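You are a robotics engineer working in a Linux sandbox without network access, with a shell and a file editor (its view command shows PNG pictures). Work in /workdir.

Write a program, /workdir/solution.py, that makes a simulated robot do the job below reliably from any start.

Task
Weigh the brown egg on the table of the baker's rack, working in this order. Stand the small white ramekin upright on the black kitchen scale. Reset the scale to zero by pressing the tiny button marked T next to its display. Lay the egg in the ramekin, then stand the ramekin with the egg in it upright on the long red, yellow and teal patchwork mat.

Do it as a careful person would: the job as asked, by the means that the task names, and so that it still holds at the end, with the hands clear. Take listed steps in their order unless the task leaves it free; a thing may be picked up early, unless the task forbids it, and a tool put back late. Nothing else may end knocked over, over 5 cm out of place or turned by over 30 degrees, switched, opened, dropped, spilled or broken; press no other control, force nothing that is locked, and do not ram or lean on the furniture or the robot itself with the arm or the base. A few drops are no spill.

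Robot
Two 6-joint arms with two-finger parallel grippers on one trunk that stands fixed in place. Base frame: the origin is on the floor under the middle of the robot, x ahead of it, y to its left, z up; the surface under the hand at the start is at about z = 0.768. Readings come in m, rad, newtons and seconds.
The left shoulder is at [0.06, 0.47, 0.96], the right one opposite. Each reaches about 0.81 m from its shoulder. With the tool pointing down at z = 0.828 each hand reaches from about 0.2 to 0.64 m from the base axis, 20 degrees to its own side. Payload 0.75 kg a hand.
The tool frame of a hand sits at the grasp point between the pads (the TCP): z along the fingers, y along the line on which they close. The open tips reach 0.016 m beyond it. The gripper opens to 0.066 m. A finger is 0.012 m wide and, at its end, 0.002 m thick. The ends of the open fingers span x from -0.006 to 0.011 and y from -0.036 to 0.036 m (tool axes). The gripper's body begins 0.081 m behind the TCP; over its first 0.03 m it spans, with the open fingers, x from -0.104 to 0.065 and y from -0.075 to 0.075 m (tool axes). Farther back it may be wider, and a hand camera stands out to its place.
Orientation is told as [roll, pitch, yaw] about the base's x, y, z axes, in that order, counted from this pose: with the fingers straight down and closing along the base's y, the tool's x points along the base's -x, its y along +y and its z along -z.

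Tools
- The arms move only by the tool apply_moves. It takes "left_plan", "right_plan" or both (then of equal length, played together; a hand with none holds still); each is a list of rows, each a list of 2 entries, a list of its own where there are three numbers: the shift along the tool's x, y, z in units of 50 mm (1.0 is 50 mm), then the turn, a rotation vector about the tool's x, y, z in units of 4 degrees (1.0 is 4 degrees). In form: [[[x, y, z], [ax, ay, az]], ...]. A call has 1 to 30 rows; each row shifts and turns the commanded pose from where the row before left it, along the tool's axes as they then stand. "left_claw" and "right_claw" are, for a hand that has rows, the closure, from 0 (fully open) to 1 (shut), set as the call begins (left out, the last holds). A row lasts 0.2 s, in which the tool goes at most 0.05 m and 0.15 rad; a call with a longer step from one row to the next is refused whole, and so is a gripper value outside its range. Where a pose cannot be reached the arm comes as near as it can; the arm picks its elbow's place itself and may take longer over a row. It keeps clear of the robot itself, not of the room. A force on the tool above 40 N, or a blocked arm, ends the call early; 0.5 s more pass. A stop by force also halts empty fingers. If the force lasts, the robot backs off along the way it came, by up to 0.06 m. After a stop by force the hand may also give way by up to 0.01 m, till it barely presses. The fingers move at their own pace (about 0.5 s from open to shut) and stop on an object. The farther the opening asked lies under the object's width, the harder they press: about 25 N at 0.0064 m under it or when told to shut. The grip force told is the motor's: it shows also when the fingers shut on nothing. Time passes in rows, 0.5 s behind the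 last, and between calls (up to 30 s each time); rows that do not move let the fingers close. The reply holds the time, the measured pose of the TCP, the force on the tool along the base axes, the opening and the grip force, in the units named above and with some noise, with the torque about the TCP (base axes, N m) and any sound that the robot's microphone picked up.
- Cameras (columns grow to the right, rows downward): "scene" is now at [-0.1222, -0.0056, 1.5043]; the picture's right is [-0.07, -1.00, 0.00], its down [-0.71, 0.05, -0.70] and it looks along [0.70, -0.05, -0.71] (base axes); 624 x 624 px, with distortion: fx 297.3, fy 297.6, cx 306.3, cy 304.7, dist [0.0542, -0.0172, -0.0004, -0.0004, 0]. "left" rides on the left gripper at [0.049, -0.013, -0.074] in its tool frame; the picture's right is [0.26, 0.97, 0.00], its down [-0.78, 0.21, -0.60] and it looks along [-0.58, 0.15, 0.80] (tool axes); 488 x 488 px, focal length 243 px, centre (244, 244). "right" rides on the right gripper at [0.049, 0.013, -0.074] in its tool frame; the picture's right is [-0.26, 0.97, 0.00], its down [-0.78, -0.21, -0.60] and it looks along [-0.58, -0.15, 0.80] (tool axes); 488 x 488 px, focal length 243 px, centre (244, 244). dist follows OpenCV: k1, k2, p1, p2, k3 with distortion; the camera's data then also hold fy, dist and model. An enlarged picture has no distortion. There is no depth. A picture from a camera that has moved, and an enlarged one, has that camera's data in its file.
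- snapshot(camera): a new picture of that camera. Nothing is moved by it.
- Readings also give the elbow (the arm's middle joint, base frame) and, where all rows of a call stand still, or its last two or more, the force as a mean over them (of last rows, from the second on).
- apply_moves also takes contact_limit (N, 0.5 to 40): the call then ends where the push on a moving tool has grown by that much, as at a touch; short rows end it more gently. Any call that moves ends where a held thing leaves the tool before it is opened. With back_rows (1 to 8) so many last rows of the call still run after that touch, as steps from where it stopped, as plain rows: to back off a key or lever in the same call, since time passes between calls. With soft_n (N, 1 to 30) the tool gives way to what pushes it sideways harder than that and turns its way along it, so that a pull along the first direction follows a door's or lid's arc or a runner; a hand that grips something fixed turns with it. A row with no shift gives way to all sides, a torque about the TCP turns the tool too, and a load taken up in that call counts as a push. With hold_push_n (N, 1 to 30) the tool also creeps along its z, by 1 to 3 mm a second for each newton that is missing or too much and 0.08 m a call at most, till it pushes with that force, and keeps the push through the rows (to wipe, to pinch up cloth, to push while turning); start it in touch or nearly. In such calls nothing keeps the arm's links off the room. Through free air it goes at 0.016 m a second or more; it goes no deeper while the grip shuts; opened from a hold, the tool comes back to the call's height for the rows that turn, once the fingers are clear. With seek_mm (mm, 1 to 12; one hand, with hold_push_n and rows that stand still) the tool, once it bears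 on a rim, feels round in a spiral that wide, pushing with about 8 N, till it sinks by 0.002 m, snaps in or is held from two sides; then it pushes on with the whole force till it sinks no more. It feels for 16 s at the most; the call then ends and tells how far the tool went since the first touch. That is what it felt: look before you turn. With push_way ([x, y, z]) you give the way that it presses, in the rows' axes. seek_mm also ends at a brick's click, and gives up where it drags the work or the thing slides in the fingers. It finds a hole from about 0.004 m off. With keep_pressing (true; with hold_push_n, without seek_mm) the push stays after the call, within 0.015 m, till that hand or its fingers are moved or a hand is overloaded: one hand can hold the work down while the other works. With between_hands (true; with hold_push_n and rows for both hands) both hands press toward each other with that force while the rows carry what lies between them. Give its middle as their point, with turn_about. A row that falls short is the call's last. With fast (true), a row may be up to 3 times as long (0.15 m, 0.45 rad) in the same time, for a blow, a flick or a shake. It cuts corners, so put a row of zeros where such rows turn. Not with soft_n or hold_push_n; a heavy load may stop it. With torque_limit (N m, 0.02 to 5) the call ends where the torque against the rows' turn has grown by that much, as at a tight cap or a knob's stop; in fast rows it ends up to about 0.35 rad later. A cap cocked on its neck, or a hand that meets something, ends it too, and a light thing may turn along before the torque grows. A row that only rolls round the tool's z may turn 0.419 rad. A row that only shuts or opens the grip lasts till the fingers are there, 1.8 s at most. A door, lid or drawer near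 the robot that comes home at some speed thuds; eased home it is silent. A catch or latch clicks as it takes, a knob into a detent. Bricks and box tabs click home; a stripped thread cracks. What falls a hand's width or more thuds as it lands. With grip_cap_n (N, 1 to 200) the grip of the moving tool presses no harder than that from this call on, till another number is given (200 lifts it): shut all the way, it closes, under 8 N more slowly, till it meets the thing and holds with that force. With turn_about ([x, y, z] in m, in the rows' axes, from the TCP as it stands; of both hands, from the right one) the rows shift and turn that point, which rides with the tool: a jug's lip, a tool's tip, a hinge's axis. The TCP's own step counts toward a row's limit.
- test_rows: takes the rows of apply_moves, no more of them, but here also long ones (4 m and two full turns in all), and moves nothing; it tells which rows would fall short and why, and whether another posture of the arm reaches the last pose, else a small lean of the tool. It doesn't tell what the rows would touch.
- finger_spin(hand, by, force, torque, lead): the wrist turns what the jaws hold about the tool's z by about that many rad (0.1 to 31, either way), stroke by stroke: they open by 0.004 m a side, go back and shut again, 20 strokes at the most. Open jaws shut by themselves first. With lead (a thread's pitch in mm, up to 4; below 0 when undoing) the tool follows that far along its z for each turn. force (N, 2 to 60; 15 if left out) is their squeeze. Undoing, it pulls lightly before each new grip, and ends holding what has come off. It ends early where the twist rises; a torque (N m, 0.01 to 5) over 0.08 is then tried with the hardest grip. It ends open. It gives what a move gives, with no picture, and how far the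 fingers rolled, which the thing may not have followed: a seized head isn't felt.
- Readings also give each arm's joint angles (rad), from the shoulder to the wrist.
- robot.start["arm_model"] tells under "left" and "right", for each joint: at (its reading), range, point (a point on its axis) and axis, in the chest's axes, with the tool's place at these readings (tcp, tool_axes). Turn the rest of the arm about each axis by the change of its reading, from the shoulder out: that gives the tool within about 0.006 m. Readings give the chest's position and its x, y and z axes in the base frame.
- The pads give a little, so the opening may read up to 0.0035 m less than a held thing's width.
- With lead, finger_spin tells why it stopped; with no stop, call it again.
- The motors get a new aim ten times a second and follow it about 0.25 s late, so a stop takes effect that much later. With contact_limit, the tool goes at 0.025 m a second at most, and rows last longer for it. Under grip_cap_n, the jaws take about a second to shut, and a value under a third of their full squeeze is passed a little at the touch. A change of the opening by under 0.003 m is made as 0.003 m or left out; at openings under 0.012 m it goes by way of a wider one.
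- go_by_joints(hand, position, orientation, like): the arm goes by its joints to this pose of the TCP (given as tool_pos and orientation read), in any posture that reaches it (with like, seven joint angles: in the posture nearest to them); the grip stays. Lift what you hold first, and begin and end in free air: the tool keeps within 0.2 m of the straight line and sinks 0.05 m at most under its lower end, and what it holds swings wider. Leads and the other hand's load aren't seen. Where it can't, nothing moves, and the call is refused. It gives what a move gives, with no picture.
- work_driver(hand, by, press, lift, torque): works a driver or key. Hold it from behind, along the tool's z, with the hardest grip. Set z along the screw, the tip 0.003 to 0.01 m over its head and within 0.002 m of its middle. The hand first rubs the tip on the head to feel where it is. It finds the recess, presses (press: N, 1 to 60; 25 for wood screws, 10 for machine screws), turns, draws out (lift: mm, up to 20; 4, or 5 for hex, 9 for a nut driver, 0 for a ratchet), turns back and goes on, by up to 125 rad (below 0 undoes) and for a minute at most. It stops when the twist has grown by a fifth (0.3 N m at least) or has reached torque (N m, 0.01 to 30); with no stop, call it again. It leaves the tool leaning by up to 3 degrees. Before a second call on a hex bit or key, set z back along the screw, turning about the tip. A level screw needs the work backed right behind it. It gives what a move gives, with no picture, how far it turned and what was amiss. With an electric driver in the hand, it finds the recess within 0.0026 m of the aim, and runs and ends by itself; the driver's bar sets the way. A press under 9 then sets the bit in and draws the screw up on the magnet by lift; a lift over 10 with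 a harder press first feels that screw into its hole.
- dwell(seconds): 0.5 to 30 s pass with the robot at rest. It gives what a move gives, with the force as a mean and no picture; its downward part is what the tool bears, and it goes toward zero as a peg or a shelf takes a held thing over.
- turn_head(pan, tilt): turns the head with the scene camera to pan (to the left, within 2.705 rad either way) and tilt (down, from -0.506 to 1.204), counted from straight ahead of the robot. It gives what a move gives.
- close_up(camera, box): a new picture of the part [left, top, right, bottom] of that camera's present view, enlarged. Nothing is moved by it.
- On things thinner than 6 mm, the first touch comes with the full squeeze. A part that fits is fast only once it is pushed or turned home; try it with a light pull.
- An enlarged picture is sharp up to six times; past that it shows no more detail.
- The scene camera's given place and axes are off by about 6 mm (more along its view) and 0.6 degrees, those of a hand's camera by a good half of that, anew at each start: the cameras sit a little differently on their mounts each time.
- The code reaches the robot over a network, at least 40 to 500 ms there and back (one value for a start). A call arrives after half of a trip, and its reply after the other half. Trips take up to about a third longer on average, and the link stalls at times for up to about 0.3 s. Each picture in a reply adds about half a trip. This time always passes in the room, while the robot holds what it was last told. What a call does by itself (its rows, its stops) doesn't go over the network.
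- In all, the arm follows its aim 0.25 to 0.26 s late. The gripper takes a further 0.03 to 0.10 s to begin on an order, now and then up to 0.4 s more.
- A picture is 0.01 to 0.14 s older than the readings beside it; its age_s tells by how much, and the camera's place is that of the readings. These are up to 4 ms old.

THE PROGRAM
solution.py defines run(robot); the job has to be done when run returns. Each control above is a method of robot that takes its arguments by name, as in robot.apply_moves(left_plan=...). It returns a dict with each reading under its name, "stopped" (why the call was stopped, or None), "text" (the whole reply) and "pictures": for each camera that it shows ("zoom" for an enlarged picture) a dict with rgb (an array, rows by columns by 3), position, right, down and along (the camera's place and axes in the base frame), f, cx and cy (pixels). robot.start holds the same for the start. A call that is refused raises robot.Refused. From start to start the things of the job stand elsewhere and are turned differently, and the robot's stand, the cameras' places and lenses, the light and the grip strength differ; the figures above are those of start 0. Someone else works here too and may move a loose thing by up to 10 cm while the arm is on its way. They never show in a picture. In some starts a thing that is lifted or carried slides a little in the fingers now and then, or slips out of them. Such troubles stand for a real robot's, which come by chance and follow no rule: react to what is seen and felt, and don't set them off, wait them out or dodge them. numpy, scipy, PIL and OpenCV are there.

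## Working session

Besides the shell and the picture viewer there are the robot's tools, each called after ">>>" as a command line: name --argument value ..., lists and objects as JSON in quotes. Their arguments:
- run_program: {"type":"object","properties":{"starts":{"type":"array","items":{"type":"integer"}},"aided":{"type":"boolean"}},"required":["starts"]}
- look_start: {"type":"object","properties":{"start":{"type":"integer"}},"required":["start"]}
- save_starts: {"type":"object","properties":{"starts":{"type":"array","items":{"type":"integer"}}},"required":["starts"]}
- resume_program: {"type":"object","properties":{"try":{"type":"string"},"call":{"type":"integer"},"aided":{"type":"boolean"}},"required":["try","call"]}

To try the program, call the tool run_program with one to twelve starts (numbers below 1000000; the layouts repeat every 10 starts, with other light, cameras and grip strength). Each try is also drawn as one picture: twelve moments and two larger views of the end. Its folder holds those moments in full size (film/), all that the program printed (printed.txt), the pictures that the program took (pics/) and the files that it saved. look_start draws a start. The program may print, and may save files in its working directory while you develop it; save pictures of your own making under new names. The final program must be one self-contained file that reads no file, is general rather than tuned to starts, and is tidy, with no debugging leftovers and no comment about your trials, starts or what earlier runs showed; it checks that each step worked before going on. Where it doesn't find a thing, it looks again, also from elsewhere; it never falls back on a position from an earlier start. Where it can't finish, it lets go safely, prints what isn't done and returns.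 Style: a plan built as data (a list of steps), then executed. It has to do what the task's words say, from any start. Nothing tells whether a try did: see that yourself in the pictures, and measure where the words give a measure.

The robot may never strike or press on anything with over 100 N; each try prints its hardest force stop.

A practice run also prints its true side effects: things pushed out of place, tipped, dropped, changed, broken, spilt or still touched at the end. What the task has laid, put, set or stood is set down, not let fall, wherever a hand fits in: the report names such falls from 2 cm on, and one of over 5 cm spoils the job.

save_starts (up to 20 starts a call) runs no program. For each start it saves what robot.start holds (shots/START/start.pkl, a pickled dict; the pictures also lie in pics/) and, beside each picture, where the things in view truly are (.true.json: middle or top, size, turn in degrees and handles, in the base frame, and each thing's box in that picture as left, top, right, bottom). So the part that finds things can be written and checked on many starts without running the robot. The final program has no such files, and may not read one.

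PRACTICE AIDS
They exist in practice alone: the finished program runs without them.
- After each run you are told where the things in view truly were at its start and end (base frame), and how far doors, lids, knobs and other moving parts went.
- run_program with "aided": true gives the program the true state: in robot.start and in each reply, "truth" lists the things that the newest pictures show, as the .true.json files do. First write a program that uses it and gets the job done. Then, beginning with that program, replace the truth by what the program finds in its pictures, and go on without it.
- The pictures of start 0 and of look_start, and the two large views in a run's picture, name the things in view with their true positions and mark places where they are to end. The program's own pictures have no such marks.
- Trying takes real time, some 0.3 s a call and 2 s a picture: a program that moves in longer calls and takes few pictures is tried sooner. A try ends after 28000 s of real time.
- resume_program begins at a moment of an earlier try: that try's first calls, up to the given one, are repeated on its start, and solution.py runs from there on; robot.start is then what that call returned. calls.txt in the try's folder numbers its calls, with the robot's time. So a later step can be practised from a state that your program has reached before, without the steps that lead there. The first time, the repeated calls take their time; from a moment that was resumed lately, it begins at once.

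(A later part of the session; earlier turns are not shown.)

View /workdir/m0.png

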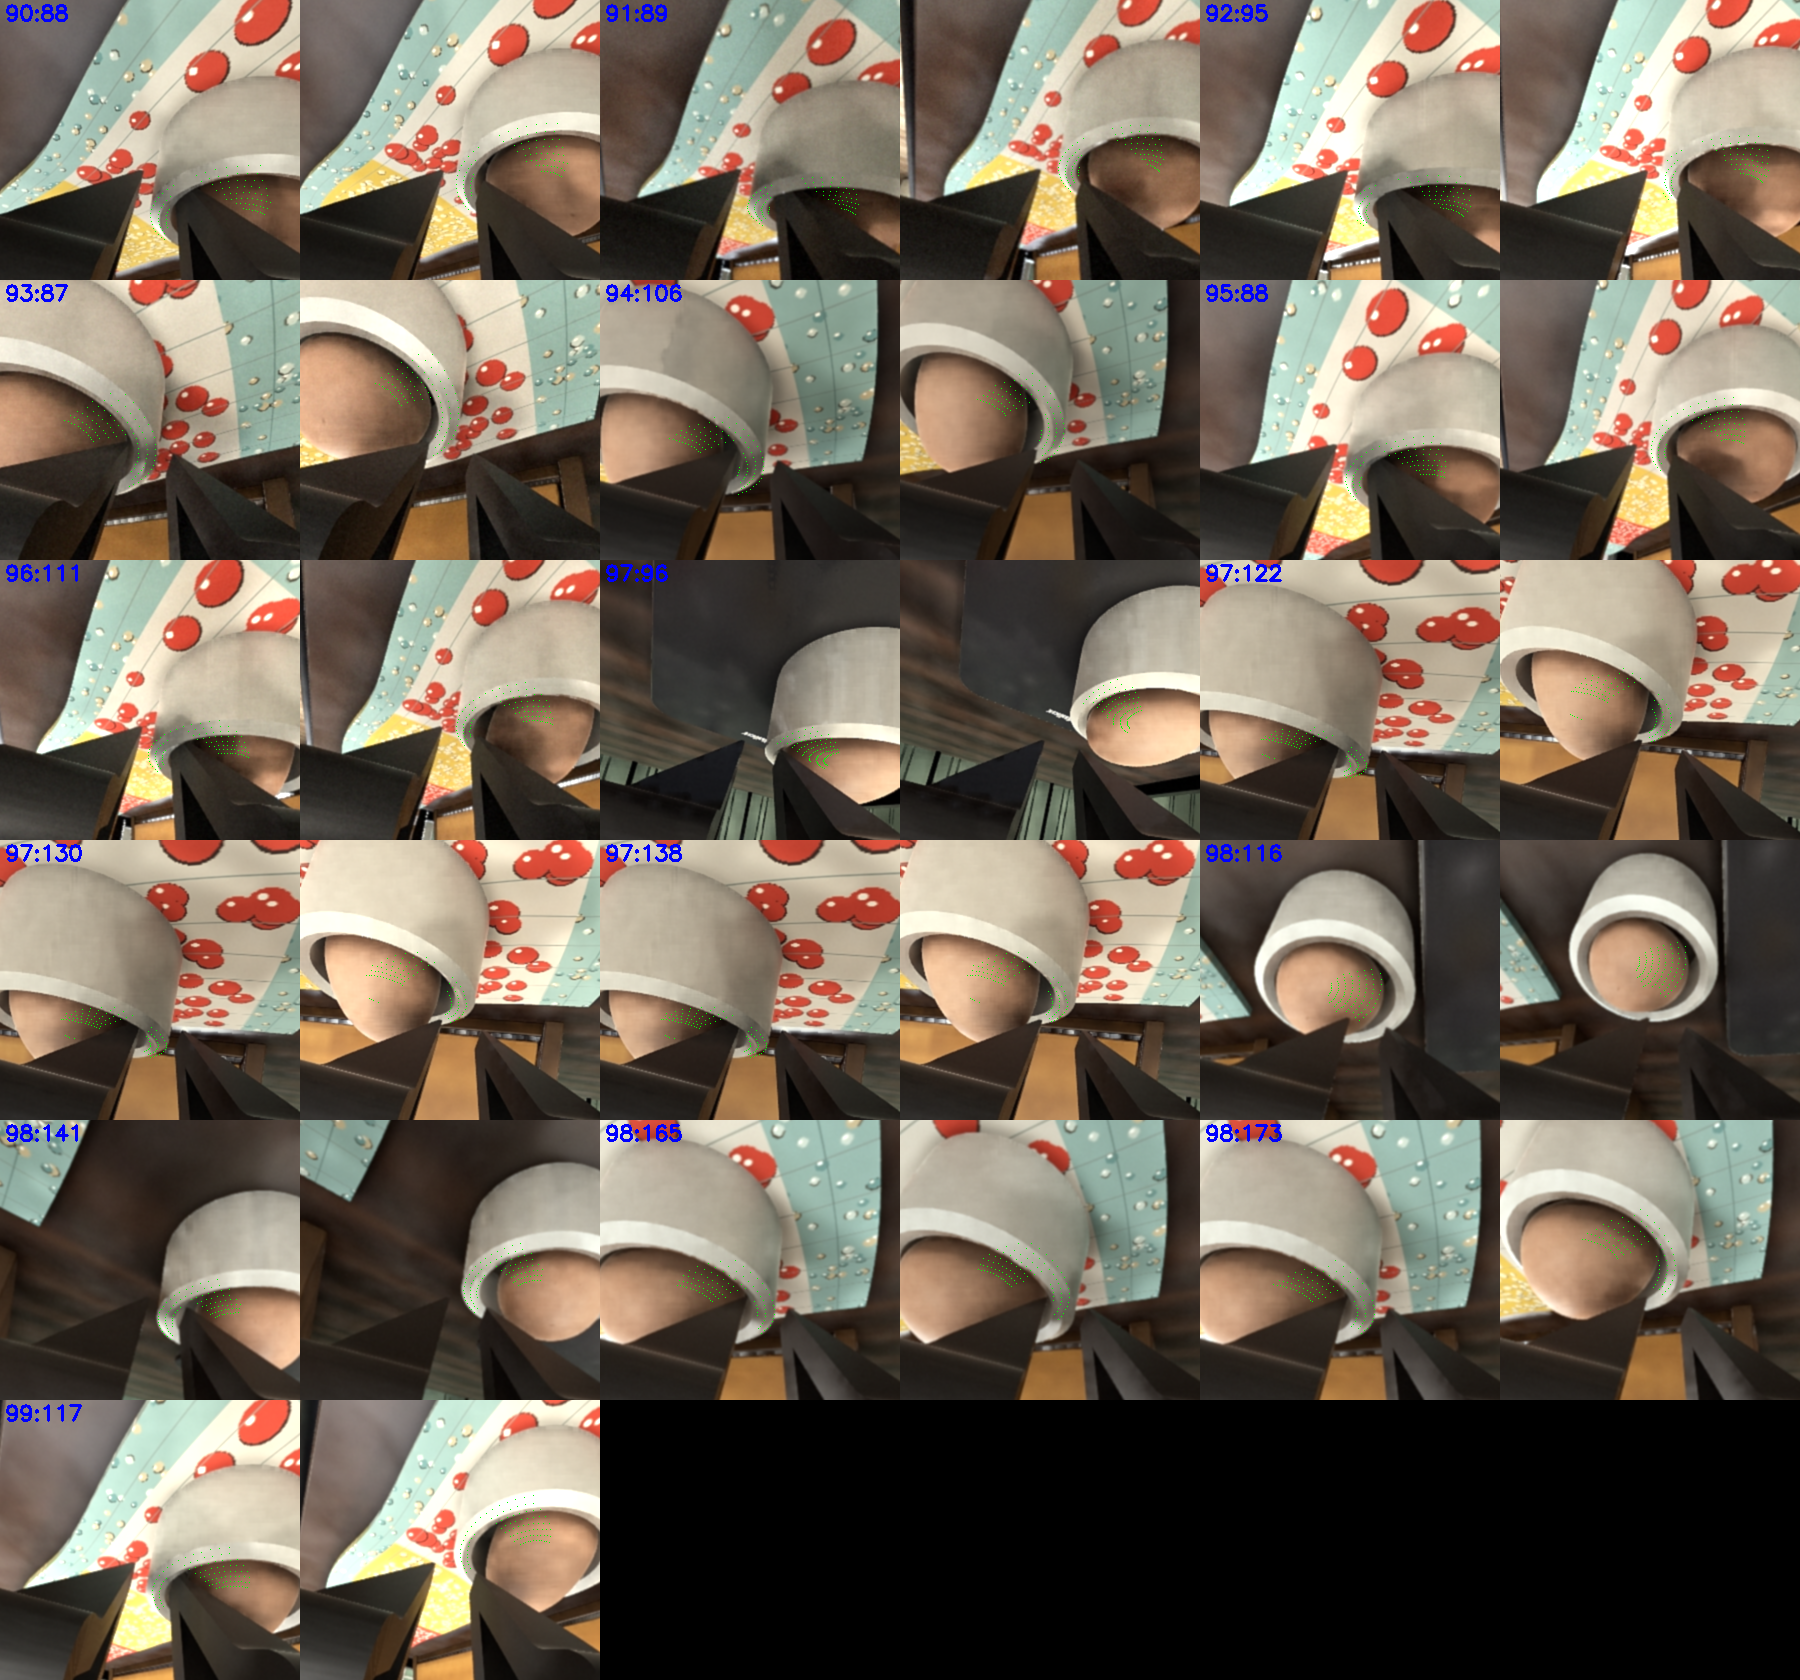

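```bash
cd /workdir; ls; wc -l src/*; cat build.sh; cat src/1_head.py src/5_job.py
```

```text
__pycache__
allobs.pkl
build.sh
dev
log.pkl
m0.png
m1.png
pics
runs
sets
shots
solution.py
src
start0
t.py
tab.py
  155 src/1_head.py
  517 src/2_vision.py
  166 src/3_arm.py
  362 src/4_scene.py
  404 src/5_job.py
   43 src/6_plan.py
 1647 total
#!/bin/sh
# usage: build.sh [dev run file]
cd /workdir
if [ -n "$1" ]; then cat src/*.py dev/log.py "$1" > solution.py; else cat src/*.py > solution.py; fi
python3 -m py_compile solution.py
"""Weigh an egg: ramekin on the scale, tare, egg in the ramekin, ramekin on the mat.

The head camera surveys the table and checks each step. The left hand does the work and
steers by its own camera. Lengths are in metres and angles in radians, in the base frame.
"""
from functools import lru_cache
from itertools import dropwhile, product
from typing import Callable, NamedTuple

import cv2
import numpy as np
from scipy.ndimage import map_coordinates
from scipy.spatial.transform import Rotation

X, Y, Z = np.eye(3)
DEG = np.pi / 180

# The table, and the sizes of the things on it.
TABLE_Z = 0.77
RAMEKIN_R, RAMEKIN_INNER_R, RAMEKIN_H, RAMEKIN_FLOOR = 0.036, 0.028, 0.035, 0.008
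EGG_A, EGG_B, EGG_TAPER = 0.028, 0.0212, 0.10
NEST = (RAMEKIN_FLOOR + 0.024) * Z
MAT_HALF, MAT_H = np.array([0.238, 0.069]), 0.005
BREAD_BOX_SIZE = np.array([0.31, 0.43, 0.23])
SHELF_Z = 1.11

# The scale, counted from the middle of its display, with x toward the pan.
SCALE_H, SCALE_HALF, SCALE_MIDDLE = 0.018, np.array([0.11, 0.085]), 0.0865 * X
DISPLAY_HALF = np.array([0.0122, 0.030])
PAN, PAN_HALF = 0.1045 * X, 0.07
BUTTON = np.array([0.0, -0.055, 0.003])

# The gripper, in the tool's axes.
OPEN = 0.066
FULL_SQUEEZE = 200
TIP = np.array([0.002, 0.0, 0.016])


class Trouble(Exception):
    """An attempt went wrong; the step may be tried again after a new look."""


# ---------------------------------------------------------------------------- geometry

def turn(vector):
    return cv2.Rodrigues(np.asarray(vector, float))[0]


def turn_vector(matrix):
    return Rotation.from_matrix(matrix).as_rotvec()


def length(vector):
    return np.linalg.norm(vector, axis=-1)


def unit(vector):
    return vector / np.maximum(length(vector), 1e-9)[..., None]


def flat(vector):
    return vector * [1, 1, 0]


def heading(vector):
    return np.arctan2(vector[1], vector[0])


def wrap(angle, period=2 * np.pi):
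    return (angle + period / 2) % period - period / 2


def grid(*axes):
    return np.stack(np.meshgrid(*axes, indexing="ij"), -1).reshape(-1, len(axes))


def circle(radius, z=0.0, count=72):
    angles = np.linspace(0, 2 * np.pi, count, endpoint=False)
    return np.c_[radius * np.cos(angles), radius * np.sin(angles), np.full(count, z)]


def rectangle(half):
    return np.array([[1, 1, 0], [-1, 1, 0], [-1, -1, 0], [1, -1, 0]]) * np.r_[half, 0]


def box_distance(points, low, high):
    """Signed distance of points from a box whose sides follow the axes."""
    excess = np.maximum(low - points, points - high)
    return length(np.maximum(excess, 0)) + np.minimum(excess.max(-1), 0)


def pointing(azimuth, tilt):
    """Tool axes for fingers that lean from straight down toward an azimuth."""
    return turn(azimuth * Z) @ turn(-tilt * Y) @ np.diag([-1.0, 1.0, -1.0])


class Pose(NamedTuple):
    p: np.ndarray
    R: np.ndarray = np.eye(3)

    def __call__(self, points):
        return points @ self.R.T + self.p

    def __matmul__(self, other):
        return Pose(self(other.p), self.R @ other.R)

    def local(self, points):
        return (points - self.p) @ self.R

    def inverse(self):
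        return Pose(-self.p @ self.R, self.R.T)

    def shifted(self, shift):
        return Pose(self.p + shift, self.R)

    def nudged(self, change):
        return Pose(self.p + change[:3], turn(change[3:]) @ self.R)

    def toward(self, other, share):
        return self.nudged(share * np.r_[other.p - self.p, turn_vector(other.R @ self.R.T)])

    def angle_to(self, other):
        return np.arccos(np.clip((np.sum(self.R * other.R) - 1) / 2, -1, 1))

    @property
    def yaw(self):
        return heading(self.R[:, 0])

    @property
    def lean(self):
        return np.arccos(np.clip(self.R[2, 2], -1, 1))


def between(start, goal, shift, angle):
    """Evenly spaced poses after start, up to and with goal."""
    count = int(np.ceil(max(length(goal.p - start.p) / shift, start.angle_to(goal) / angle, 1)))
    return [start.toward(goal, (i + 1) / count) for i in range(count)]


def robust_fit(misses, start, information, outlier):
    """Gauss-Newton fit that discounts misses beyond outlier and leans toward zero.

    Returns the values and their information matrix.
    """
    values = np.array(start, float)
    for _ in range(3):
        miss = misses(values)
        slopes = np.stack([(misses(values + 1e-5 * step) - miss) / 1e-5
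                           for step in np.eye(len(values))], 1)
        weighted = slopes.T / (1 + (miss / outlier) ** 2)
        known = weighted @ slopes + information
        values -= np.linalg.solve(known, weighted @ miss + information @ values)
    return values, known




# ---------------------------------------------------------------------------- doing

PARKING = {"left": Pose(np.array([0.25, 0.33, 0.99]), pointing(-30 * DEG, 0)),
           "right": Pose(np.array([0.25, -0.42, 1.02]), pointing(0, 0))}
OVER_PLATFORM = np.array([0.02, 0.16, 0.95])
FINGERTIP_VIEWS = [Pose(OVER_PLATFORM - 0.03 * turn(azimuth * Z) @ X, pointing(azimuth, -15 * DEG))
                   for azimuth in np.array([-95, -15, -175, -55]) * DEG]
LOOKOUTS = [Pose(np.array([0.37, y, 0.95]), pointing(azimuth * DEG, tilt * DEG))
            for y, azimuth, tilt in [(0.28, 0, 10), (0.12, -10, 10), (0.08, -80, 25)]]
WALL_R = (RAMEKIN_R + RAMEKIN_INNER_R) / 2
EGG_HOLD = TIP - 0.007 * Z
EGG_FORCE = 10
EGG_SKEW = 25 * DEG


def cheapest(options, what, last=None):
    """The best of some (cost, pose) pairs, unless even that is too hard. It stays near the last choice."""
    if last:
        options = [(cost + 3 * pose.angle_to(last) ** 2, pose) for cost, pose in options]
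    cost, pose = min(options, key=lambda option: option[0], default=(np.inf, None))
    if cost > 150:
        raise Trouble(f"there is no way to {what}")
    return pose


def close_by(pose, other):
    return length(pose.p - other.p) < 0.02 and pose.angle_to(other) < 20 * DEG


def holding(axes, point, at):
    """The tool pose with these axes that brings a point of the tool to a place."""
    return Pose(at - axes @ point, axes)


class Job:
    def __init__(self, robot):
        self.arm, self.spare = Arm(robot, "left"), Arm(robot, "right")
        self.scene = Scene(robot, self.arm)
        self.scale, self.ramekin, self.egg = self.scene.things
        self.prepared = False
        self.taken_from = None
        self.presses = 0
        self.tared = self.weighed = False

    def prepare(self):
        self.spare.go(PARKING["right"], 0.035)
        self.arm.realign(self.arm.pose)
        for pose in FINGERTIP_VIEWS:
            self.arm.go(pose, 0.035, OPEN)
            if self.scene.calibrate():
                break
        self.arm.go(PARKING["left"], 0.035)
        self.scene.aim_head(0.0)
        self.prepared = True

    # How far the job has got.

    def take_stock(self):
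        """Find everything, if need be from other places, and read the scale."""
        scene = self.scene
        scene.survey()
        for pan in (0.3, -0.3, 0.0):
            if scene.missing:
                scene.aim_head(pan)
                scene.survey()
        if scene.missing:
            for pose in LOOKOUTS:
                if scene.missing:
                    self.travel(pose, OPEN)
                    scene.search_by_hand()
            self.park()
        if scene.missing:
            raise Trouble(f"the {scene.missing[0].name} isn't found")
        if self.ramekin_on_scale() and self.presses and not self.weighed:
            zero = scene.display_reads_zero()
            if scene.nested:
                self.weighed = self.tared and zero is not True
            else:
                self.tared = zero is True

    def ramekin_on_scale(self):
        spot = self.scale.pose.local(self.ramekin.pose.p) - PAN
        return self.weighed or abs(spot[:2]).max() < PAN_HALF - RAMEKIN_R

    def scale_tared(self):
        return self.tared

    def egg_weighed(self):
        return self.weighed and self.scene.nested

    def ramekin_on_mat(self):
        return self.scene.mat.margin(self.ramekin.pose.p) > 0.005

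    # Moves that all steps share.

    def outward(self, point):
        return heading(point - self.arm.shoulder)

    def travel(self, goal, opening=None):
        self.arm.follow(self.scene.route(goal, 0.011 if self.scene.held else 0.02), opening)

    def park(self):
        self.travel(PARKING["left"])

    def see(self, thing):
        """Look at a thing with the hand camera, and return how far it is from where it was thought.

        A full hand follows a thing that has been moved; an empty one leaves it to a new survey.
        """
        scene = self.scene
        place, before = thing.pose.p, self.arm.pose.local(thing.pose.p)
        seen = thing in scene.look() or (scene.held and thing in scene.look(0.12))
        if not seen or (not scene.held and length(thing.pose.p - place) > 0.02):
            raise Trouble(f"the {thing.name} isn't where it was")
        return length(self.arm.pose.local(thing.pose.p) - before)

    def close_in(self, thing, options, opening, height):
        """Bring the hand to a height above the best pose that options gives, and return that pose."""
        what = f"get at the {thing.name}"
        goal = cheapest(options(), what)
        try:
            for _ in range(4):
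                self.travel(self.scene.standoff(goal), OPEN)
                self.see(thing)
                last, goal = goal, cheapest(options(), what, goal)
                offset = goal.p - thing.pose.p
                if close_by(goal, last):
                    self.arm.settle(goal.shifted(height * Z), 0.003, opening=opening)
                    if self.see(thing) < 0.008:
                        return Pose(thing.pose.p + offset, goal.R)
            raise Trouble(f"the {thing.name} doesn't stay put")
        finally:
            self.scene.tried.append(goal)

    def take(self, thing, force, widths):
        """Shut the fingers, lift a little, and make sure that the thing came along."""
        arm, scene = self.arm, self.scene
        self.taken_from = thing.pose
        arm.squeeze = force
        arm.shut()
        scene.held, scene.grip = thing, arm.pose.inverse() @ thing.pose
        if widths[0] < arm.opening < widths[1]:
            arm.settle(arm.pose.shifted(0.014 * Z), 0.004, 0.005)
        if not widths[0] < arm.opening < widths[1]:
            self.let_go()
            raise Trouble(f"the {thing.name} isn't in the fingers")
        scene.look()

    def let_go(self, slack=0.007):
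        """Open no wider than needed, sparing an egg beside the finger, and draw the hand up."""
        arm, scene = self.arm, self.scene
        beside_egg = scene.held is self.ramekin and scene.nested
        low = arm.pose.shifted(0.002 * self.off_wall(arm.pose) if beside_egg else 0)
        scene.release()
        arm.go(low, opening=np.clip(arm.opening + slack, 0.015, OPEN), learn=False)
        arm.squeeze = FULL_SQUEEZE
        if beside_egg:
            self.waggle_free(low)
        arm.go(low.shifted(0.03 * Z), 0.006)

    def waggle_free(self, low):
        """Rise a little. If the ramekin comes along, a finger is wedged beside the egg, and is waggled out."""
        arm, scene = self.arm, self.scene
        standing = scene.hand_view()
        for _ in range(4):
            arm.settle(low.shifted(0.018 * Z), 0.004, 0.006)
            if not scene.ramekin_came_along(standing):
                return
            tips = low.shifted(0.009 * Z) @ Pose(TIP)
            for angle in np.array([0, 10, -10, 10, -10, 0]) * DEG:
                arm.go(tips @ Pose(np.zeros(3), turn(angle * Y)) @ Pose(-TIP), 0.01, learn=False)
        scene.held = self.ramekin
        raise Trouble("the ramekin sticks to the fingers")

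    def placings(self, grip, places, spared):
        """Ways to bring a held thing to any of the (cost, point) places, keeping its lean to the tool."""
        level = grip.inverse()
        azimuth = heading(np.cross(level.R[:, 1], Z))
        for (cost, point), swing in product(places, np.arange(-45, 46, 15) * DEG):
            pose = Pose(point, turn((self.outward(point) + swing - azimuth) * Z)) @ level
            yield cost + swing ** 2 + self.scene.effort(pose, 0.02, spared), pose

    # After trouble.

    def put_down(self, where_it_was):
        """Set down what is held, where it was taken or else right below."""
        arm, scene, thing = self.arm, self.scene, self.scene.held
        if where_it_was:
            self.travel((self.taken_from @ scene.grip.inverse()).shifted(0.014 * Z))
        scene.carry_along()
        drop = thing.pose.p - scene.rested(thing, thing.pose).p
        arm.go(arm.pose.shifted(-drop - 0.002 * Z), 0.004, learn=False)
        self.let_go()

    def withdraw(self):
        """Draw the hand back from the rack without a plan, as when there seems to be no free way."""
        pose = self.arm.pose
        clear = pose.shifted(np.clip(TABLE_Z + 0.1 - pose.p[2], 0, 0.03) * Z)
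        self.arm.go(clear, 0.008, learn=False)
        back = clear.p + 0.06 * unit(flat(self.arm.shoulder - pose.p))
        self.arm.go(Pose(back, pose.toward(PARKING["left"], 0.15).R), 0.015, learn=False)

    def recover(self, refused):
        """Get the hand empty and parked."""
        arm, scene = self.arm, self.scene
        scene.distrust_hand()
        for attempt in range(4):
            try:
                if scene.held and arm.shut() < 0.003:
                    self.let_go()
                if scene.held:
                    self.put_down(where_it_was=attempt == 0)
                if attempt or arm.pose.p[2] < TABLE_Z + 0.07:
                    self.withdraw()
                if length(arm.pose.p - PARKING["left"].p) > 0.1:
                    self.park()
                arm.realign(PARKING["left"])
                return
            except (Trouble, refused) as trouble:
                print("While making room:", trouble)

    # The ramekin.

    def places_on(self, base):
        """Where the ramekin may stand on the scale or on the mat, as (cost, point) pairs."""
        if base is self.scale:
            spots = np.vstack([np.zeros(3), circle(0.015, count=4)])
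            return [(60 * length(spot), base.pose(PAN + spot)) for spot in spots]
        spots = base.pose(grid(np.arange(-0.19, 0.2, 0.01), [-0.012, 0, 0.012], [0]))
        spots = spots[np.argsort(length(spots - self.arm.shoulder))[:18]]
        return [((0.028 / max(base.margin(spot), 0.001)) ** 4, spot) for spot in spots]

    def rim_grasp(self, azimuth, tilt, side, depth):
        axes = pointing(azimuth - self.ramekin.pose.yaw, tilt)
        wall = side * WALL_R * axes[:, 1] + (RAMEKIN_H - depth / 2) * Z
        return self.ramekin.pose @ holding(axes, TIP - depth / 2 / np.cos(tilt) * Z, wall)

    def off_wall(self, pose):
        """The way along the closing line that leads out of the ramekin."""
        return unit((pose.p - self.ramekin.pose.p) @ pose.R[:, 1] * pose.R[:, 1])

    def rim_grasps(self, places, depth):
        """Grasps of the wall, costed for the places too; with the egg inside, those beside the egg are best."""
        ramekin = self.ramekin
        for tilt, side in product(np.arange(0, 46, 5) * DEG, (-1, 1)):
            grip = self.rim_grasp(0, tilt, side, depth).inverse() @ ramekin.pose
            later = min(cost for cost, _ in self.placings(grip, places, [ramekin]))
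            for swing in np.arange(-100, 101, 10) * DEG:
                pose = self.rim_grasp(self.outward(ramekin.pose.p) + swing, tilt, side, depth)
                cost = later + swing ** 2 / 2 + 2 * tilt ** 2 + self.scene.effort(pose, 0.03, [ramekin])
                if self.scene.nested:
                    gap = self.egg.distance(pose(finger(0.012, -side))).min()
                    cost += (max(0.002 - gap, 0) / 0.0012) ** 2
                yield cost, pose

    def take_ramekin(self, bound_for):
        arm, scene, ramekin = self.arm, self.scene, self.ramekin
        places = self.places_on(getattr(scene, bound_for))
        depth, opening, tolerance = (0.011, 0.021, 0.0015) if scene.nested else (0.018, 0.032, 0.003)
        grasp = self.close_in(ramekin, lambda: self.rim_grasps(places, depth), opening, 0.032)
        arm.settle(grasp.shifted((depth + 0.006) * Z), tolerance, 0.004)
        arm.go(grasp, 0.003, learn=False)
        self.take(ramekin, FULL_SQUEEZE, (0.003, 0.014))
        if scene.grip.local(TIP)[2] > RAMEKIN_H - 0.0035:
            raise Trouble("the fingers have too little of the rim")

    def stand_ramekin(self, on):
        arm, scene, base = self.arm, self.scene, getattr(self.scene, on)

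        def choose(last):
            options = self.placings(scene.grip, self.places_on(base), [])
            return cheapest(options, f"stand the ramekin on the {on}", last)

        goal = choose(None)
        for _ in range(4):
            self.travel(goal.shifted(0.014 * Z))
            scene.check_on(base)
            scene.look()
            last, goal = goal, choose(goal)
            if close_by(goal, last):
                break
        else:
            raise Trouble(f"the {on} doesn't stay put")
        arm.settle(goal.shifted(0.008 * Z), 0.003, 0.01)
        arm.go(goal.shifted(-0.004 * Z), 0.003, learn=False)
        self.let_go(0.007 if scene.nested else 0.02)

    # The button.

    def button_touches(self):
        button = self.scale.pose(BUTTON)
        for swing, tilt in product(np.arange(-60, 61, 15) * DEG, np.arange(0, 31, 5) * DEG):
            pose = holding(pointing(self.outward(button) + swing, tilt), TIP, button)
            yield swing ** 2 + 8 * tilt ** 2 + self.scene.effort(pose, 0, [self.scale]), pose

    def press_tare(self):
        arm = self.arm
        touch = self.close_in(self.scale, self.button_touches, 0.05, 0.02)
        arm.shut()
        arm.settle(touch.shifted(0.006 * Z), 0.0012, 0.005)
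        self.presses += 1
        arm.go(touch.shifted(-0.011 * min(self.presses, 4) * Z), 0.003, learn=False)
        arm.go(touch.shifted(0.025 * Z), 0.008, learn=False)

    # The egg.

    def egg_releases(self, grip):
        """Ways to hold the egg in the ramekin's mouth. It is as long as that is wide, so it must slant."""
        nest = self.ramekin.pose.p + NEST
        for swing, tilt in product(np.arange(-45, 46, 15) * DEG, np.arange(-20, 46, 5) * DEG):
            pose = holding(pointing(self.outward(nest) + swing, tilt), grip.p, nest)
            slant = np.arcsin(abs((pose @ grip).R[2, 0]))
            cost = ((slant - 45 * DEG) / (8 * DEG)) ** 2 + 4 * swing ** 2 + 2 * tilt ** 2
            yield cost + self.scene.effort(pose, 0.05, [self.ramekin, self.egg]), pose

    def egg_grasps(self):
        """Across the egg's waist if that can be reached, else askew, in order to fetch it nearer."""
        egg = self.egg
        far = length(egg.pose.p - self.arm.shoulder) > 0.74
        for tilt in (np.arange(40, 61, 2.5) if far else np.arange(0, 61, 5)) * DEG:
            grip = holding(pointing(0, tilt), EGG_HOLD, np.zeros(3)).inverse()
            later = min(cost for cost, _ in self.egg_releases(grip))
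            for skew, short in product(np.arange(-180, 180, 7.5) * DEG, (0, 0.003, 0.006) if far else (0,)):
                if abs(wrap(egg.pose.yaw + skew - self.outward(egg.pose.p))) < 100 * DEG:
                    askew, stagger = abs(wrap(skew, np.pi)), abs(np.sin(2 * skew))
                    hold = EGG_HOLD + (short - 0.004 * stagger * np.sin(tilt)) * Z + short / 2 * X
                    pose = holding(pointing(egg.pose.yaw + skew, tilt), hold, egg.pose.p)
                    cost = 8 * stagger ** 2 + (short / 0.0015) ** 2 + (later if askew < EGG_SKEW else 20)
                    yield cost + 2 * tilt ** 2 + self.scene.effort(pose, OPEN, [egg]), pose

    def take_egg(self):
        for _ in range(3):
            grasp = self.close_in(self.egg, self.egg_grasps, OPEN, 0.025)
            self.arm.settle(grasp, 0.002, 0.005)
            self.scene.look()
            self.take(self.egg, EGG_FORCE, (0.034, 0.061))
            if self.arm.opening < 2 * EGG_B + 0.004:
                return
            self.fetch_egg()
        raise Trouble("the egg can't be taken by its waist")

    def egg_berths(self):
        """Ways to lay the held egg on a free part of the table, end-on to the arm."""
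        scene, grip = self.scene, self.scene.grip
        level = turn(-self.egg.pose.yaw * Z) @ self.arm.pose.R
        level = turn(np.cross((level @ grip.R)[:, 0], X)) @ level
        spots = np.c_[TABLE_AREA, np.full(len(TABLE_AREA), self.egg.rests_at)][::7]
        room = np.min([scene.rack.table_margin(spots), scene.rack.distance(spots) - 0.02,
                       -self.scale.margin(spots), -scene.mat.margin(spots) - RAMEKIN_R + 0.02], 0)
        costs = ((0.05 / np.maximum(room, 0.001)) ** 4 + 10 * length(spots - self.egg.pose.p)
                 + ((length(spots - self.arm.shoulder) - 0.63) / 0.03) ** 2)
        for i, swing, end, roll in product(np.argsort(costs)[:40:4], np.arange(-45, 46, 15) * DEG, (0, np.pi),
                                           np.arange(-30, 31, 15) * DEG):
            axes = turn((self.outward(spots[i]) + swing + end) * Z) @ turn(roll * X) @ level
            pose = holding(axes, grip.p, spots[i])
            yield costs[i] + 8 * swing ** 2 + roll ** 2 + scene.effort(pose, OPEN), pose

    def fetch_egg(self):
        goal = cheapest(self.egg_berths(), "lay the egg down nearer")
        self.travel(goal.shifted(0.012 * Z))
        self.arm.go(goal.shifted(-0.002 * Z), 0.003, learn=False)
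        self.let_go(0.02)

    def egg_over_ramekin(self, axes):
        """The pose with the held egg in the ramekin's mouth and the fingertips just above the rim.

        Opened inside the ramekin, the fingers would wedge.
        """
        pose = holding(axes, self.scene.grip.p, self.ramekin.pose(NEST))
        lowest = pose(gripper(self.arm.opening))[:, 2].min()
        return pose.shifted((self.ramekin.pose.p[2] + RAMEKIN_H - lowest) * Z)

    def lay_egg(self):
        arm = self.arm
        for _ in range(3):
            axes = cheapest(self.egg_releases(self.scene.grip), "lay the egg in the ramekin").R
            self.travel(self.egg_over_ramekin(axes).shifted(0.032 * Z))
            if self.see(self.ramekin) < 0.015:
                break
        arm.settle(self.egg_over_ramekin(axes).shifted(0.022 * Z), 0.0015, 0.008)
        self.see(self.ramekin)
        if not self.ramekin_on_scale():
            raise Trouble("the ramekin has left the scale")
        arm.settle(self.egg_over_ramekin(axes), 0.002, 0.003)
        self.scene.look()
        self.let_egg_go()

    def let_egg_go(self):
        """Open a little, rise, and open wider. Fingers that can't are wedged in the ramekin, and try again."""
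        arm = self.arm
        low, opening = arm.pose, arm.opening + 0.007
        self.scene.release()
        for _ in range(4):
            arm.go(low, opening=opening, learn=False)
            arm.go(low.shifted(0.014 * Z), 0.005)
            arm.go(arm.pose, opening=opening + 0.01, learn=False)
            if arm.opening > opening + 0.008:
                break
            opening = min(arm.opening, opening) - 0.004
            arm.go(low, 0.004, learn=False)
        arm.squeeze = FULL_SQUEEZE
        arm.go(low.shifted(0.03 * Z), 0.006)
```

```bash
cd /workdir; cat src/6_plan.py src/3_arm.py
```

```text
# ---------------------------------------------------------------------------- the plan

class Step(NamedTuple):
    words: str
    actions: list
    done: Callable


PLAN = [
    Step("stand the ramekin on the scale",
         [(Job.take_ramekin, "scale"), (Job.stand_ramekin, "scale")], Job.ramekin_on_scale),
    Step("reset the scale to zero",
         [(Job.press_tare,)], Job.scale_tared),
    Step("lay the egg in the ramekin",
         [(Job.take_egg,), (Job.lay_egg,)], Job.egg_weighed),
    Step("stand the ramekin with the egg on the mat",
         [(Job.take_ramekin, "mat"), (Job.stand_ramekin, "mat")], Job.ramekin_on_mat),
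]
ROUNDS = 14


def run(robot):
    """Look, do the first step that isn't done, and look again, until all are done."""
    job = Job(robot)
    undone = PLAN
    for rounds_left in reversed(range(ROUNDS)):
        try:
            if not job.prepared:
                job.prepare()
            job.take_stock()
            undone = list(dropwhile(lambda step: step.done(job), PLAN))
            if not undone or not rounds_left:
                break
            print("Next:", undone[0].words)
            for action, *arguments in undone[0].actions:
                action(job, *arguments)
            job.park()
        except (Trouble, robot.Refused) as trouble:
            print("Trouble:", trouble)
            job.recover(robot.Refused)
    print("Not done: " + "; ".join(step.words for step in undone) if undone else "All steps are done.")


# ---------------------------------------------------------------------------- moving

def finger(opening, side):
    """Points on the outside of one finger, in the tool's axes."""
    return np.array([[x, side * (opening / 2 + y), TIP[2] - back]
                     for back in (0, 0.004, 0.008, 0.012, 0.016, 0.022, 0.035, 0.05)
                     for x in (-0.003 - 0.336 * back, TIP[0], 0.007 + 0.206 * back)
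                     for y in (0.05 * back, 0.0014 + 0.43 * back)])


def knuckle(opening, side):
    profile = [(-0.02, -0.035), (0.024, -0.037), (0.031, -0.045),
               (0.031, -0.06), (0.02, -0.081), (-0.03, -0.081)]
    return np.array([[x, side * (opening / 2 + y), z] for x, z in profile for y in (0.004, 0.027)])


GRIPPER_BODY = np.vstack([grid([-0.03, 0.03], np.linspace(-0.075, 0.075, 5), [-0.081, -0.11]),
                          grid([0.065], [-0.028, 0.002], [-0.074, -0.095]),
                          grid([-0.104, -0.06], [-0.022, 0.022], [-0.09, -0.14]),
                          grid([-0.035, 0.035], [-0.035, 0.035], [-0.16, -0.23])])


def gripper(opening):
    parts = [part(opening, side) for part in (finger, knuckle) for side in (-1, 1)]
    return np.vstack(parts + [GRIPPER_BODY])


class Arm:
    """An arm whose soft joints trail their command and read a little wrong.

    A joint sticks until its command is ahead by some play, so the commands lead the path.
    error holds the offsets of the six joints and a shift, from the read pose to the true one.
    """
    play = np.array([2.7, 22, 6.5, 2.5, 3.7, 3.5]) / 1000

    def __init__(self, robot, side):
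        self.robot, self.side, self.reply = robot, side, robot.start
        model = robot.start["arm_model"][side]
        points = np.array(model["point"] + [model["tcp"]]) + robot.start["chest position"]
        self.shoulder = points[1]
        self.upper, self.fore, self.hand = length(points[[3, 5, 7]] - points[[1, 3, 5]])
        self.error = np.zeros(9)
        self.bias = np.zeros(6)
        self.squeeze = FULL_SQUEEZE
        self.command = self.reading = self.read(robot.start)
        self.shoulder_end = self.joints(self.reading)[1] + model["range"][1][1] - model["at"][1]

    def read(self, reply):
        angles = Rotation.from_euler("xyz", reply[self.side + "_orientation"])
        return Pose(np.array(reply[self.side + "_tool_pos"]), angles.as_matrix() @ pointing(0, 0))

    def place(self, joints):
        waist, shoulder, elbow = joints[:3]
        upper = turn(waist * Z) @ turn(shoulder * Y)
        fore = upper @ turn(elbow * Y)
        hand = fore @ turn(joints[3] * Z) @ turn(joints[4] * Y) @ turn(joints[5] * Z)
        links = self.upper * upper + self.fore * fore + self.hand * hand
        return Pose(self.shoulder + links[:, 2], hand)

    def joints(self, pose):
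        wrist = pose.p - self.hand * pose.R[:, 2] - self.shoulder
        cosine = (wrist @ wrist - self.upper ** 2 - self.fore ** 2) / (2 * self.upper * self.fore)
        elbow = np.arccos(np.clip(cosine, -1, 1))
        shoulder = (np.arctan2(length(wrist[:2]), wrist[2])
                    - np.arctan2(self.fore * np.sin(elbow), self.upper + self.fore * np.cos(elbow)))
        hand = (turn(heading(wrist) * Z) @ turn((shoulder + elbow) * Y)).T @ pose.R
        return np.array([heading(wrist), shoulder, elbow, heading(hand[:, 2]),
                         np.arccos(np.clip(hand[2, 2], -1, 1)), np.arctan2(hand[2, 1], -hand[2, 0])])

    def true_pose(self, error):
        return self.place(self.joints(self.reading) + error[:6]).shifted(error[6:])

    def joints_for(self, pose):
        """What the joints will read when the tool truly stands at the pose."""
        return self.joints(pose.shifted(-self.error[6:])) - self.error[:6]

    @property
    def pose(self):
        return self.true_pose(self.error)

    @property
    def opening(self):
        return self.reply[self.side + "_gripper_width"]

    def strain(self, pose):
        """A cost that soars as the elbow or the wrist straightens or a joint nears its end."""
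        _, shoulder, elbow, roll, pitch, spin = self.joints_for(pose)
        room = np.maximum([self.shoulder_end + 0.01 - shoulder, elbow, pitch], 0.002)
        return (np.sum((np.array([0.05, 0.75, 0.4]) / room) ** [2, 4, 4])
                + (pitch / 1.9) ** 8 + (roll / 1.9) ** 8 + (spin / 2.3) ** 8)

    def sag(self, joints):
        """How far the joints rest from their command when friction holds nothing."""
        _, shoulder, elbow, _, pitch, _ = joints
        return self.bias + [0, 0.005 + 0.027 * np.sin(shoulder), 0.0075, 0,
                            0.0036 * np.sin(shoulder + elbow + pitch), 0]

    def send(self, commands, opening=None):
        """Run the commanded poses as rows. A call that ends early raises Trouble."""
        rows = []
        for command in commands:
            for pose in between(self.command, command, 0.048, 0.145):
                step = self.command.inverse() @ pose
                rows.append([(step.p / 0.05).tolist(), (turn_vector(step.R) / (4 * DEG)).tolist()])
                self.command = pose
        options = {"grip_cap_n": self.squeeze}
        if opening is not None:
            options[self.side + "_claw"] = float(np.clip(1 - opening / OPEN, 0, 1))
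        for first in range(0, len(rows), 30):
            self.reply = self.robot.apply_moves(**{self.side + "_plan": rows[first:first + 30]}, **options)
            self.reading = self.read(self.reply)
            reason = self.reply["stopped"] or next((key for key in self.reply if "out of reach" in key), None)
            if reason:
                joints = self.joints(self.reading)
                self.command = self.place(joints - self.sag(joints))
                raise Trouble(f"the {self.side} arm stopped: {reason}")

    def follow(self, path, opening=None, learn=True):
        """Go along a path of true poses, and come to rest with the joints amid their play."""
        joints = self.joints(self.reading)
        lead = self.joints(self.command) - joints + self.sag(joints)
        commands = []
        for pose in path:
            step = self.joints_for(pose) - joints
            if joints[4] + step[4] < min(0.12, joints[4] - 0.01):
                raise Trouble("the wrist would straighten on the way")
            joints = joints + step
            lead = np.clip(lead + step * self.play / 0.0012, -self.play, self.play)
            commands.append(self.place(joints - self.sag(joints) + lead))
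        self.send(commands + commands[-1:] * 3 + [self.place(joints - self.sag(joints))], opening)
        if learn:
            miss = np.clip(self.joints(self.reading) - joints, -0.006, 0.006)
            self.bias += 0.35 * miss * (abs(lead) == self.play)

    def go(self, goal, step=0.02, opening=None, learn=True):
        self.follow(between(self.pose, goal, step, 5 * step), opening, learn)

    def settle(self, goal, tolerance, step=0.02, opening=None):
        """Go to the goal, and mend what is left over."""
        self.go(goal, step, opening)
        for _ in range(4):
            if length(self.pose.p - goal.p) < tolerance:
                return
            self.go(Pose(goal.p, self.pose.R), 0.004)
        if length(self.pose.p - goal.p) > tolerance + 0.004:
            raise Trouble("the hand doesn't get to its place")

    def realign(self, goal):
        """Command a pose in free air outright; at first and after a stop, the command is only guessed."""
        self.bias[:] = 0
        joints = self.joints_for(goal)
        self.command = self.place(joints - self.sag(joints))
        angles = Rotation.from_matrix(self.command.R @ pointing(0, 0).T).as_euler("xyz")
        self.reply = self.robot.go_by_joints(hand=self.side, position=self.command.p.tolist(),
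                                             orientation=angles.tolist(),
                                             like=list(self.robot.start[self.side + "_joint angles"]))
        self.reading = self.read(self.reply)
        if self.reply["stopped"]:
            raise Trouble(f"the {self.side} arm stopped: {self.reply['stopped']}")

    def shut(self):
        """Shut the fingers, and return the opening that they come to."""
        self.send([self.command], 0)
        return self.opening
```

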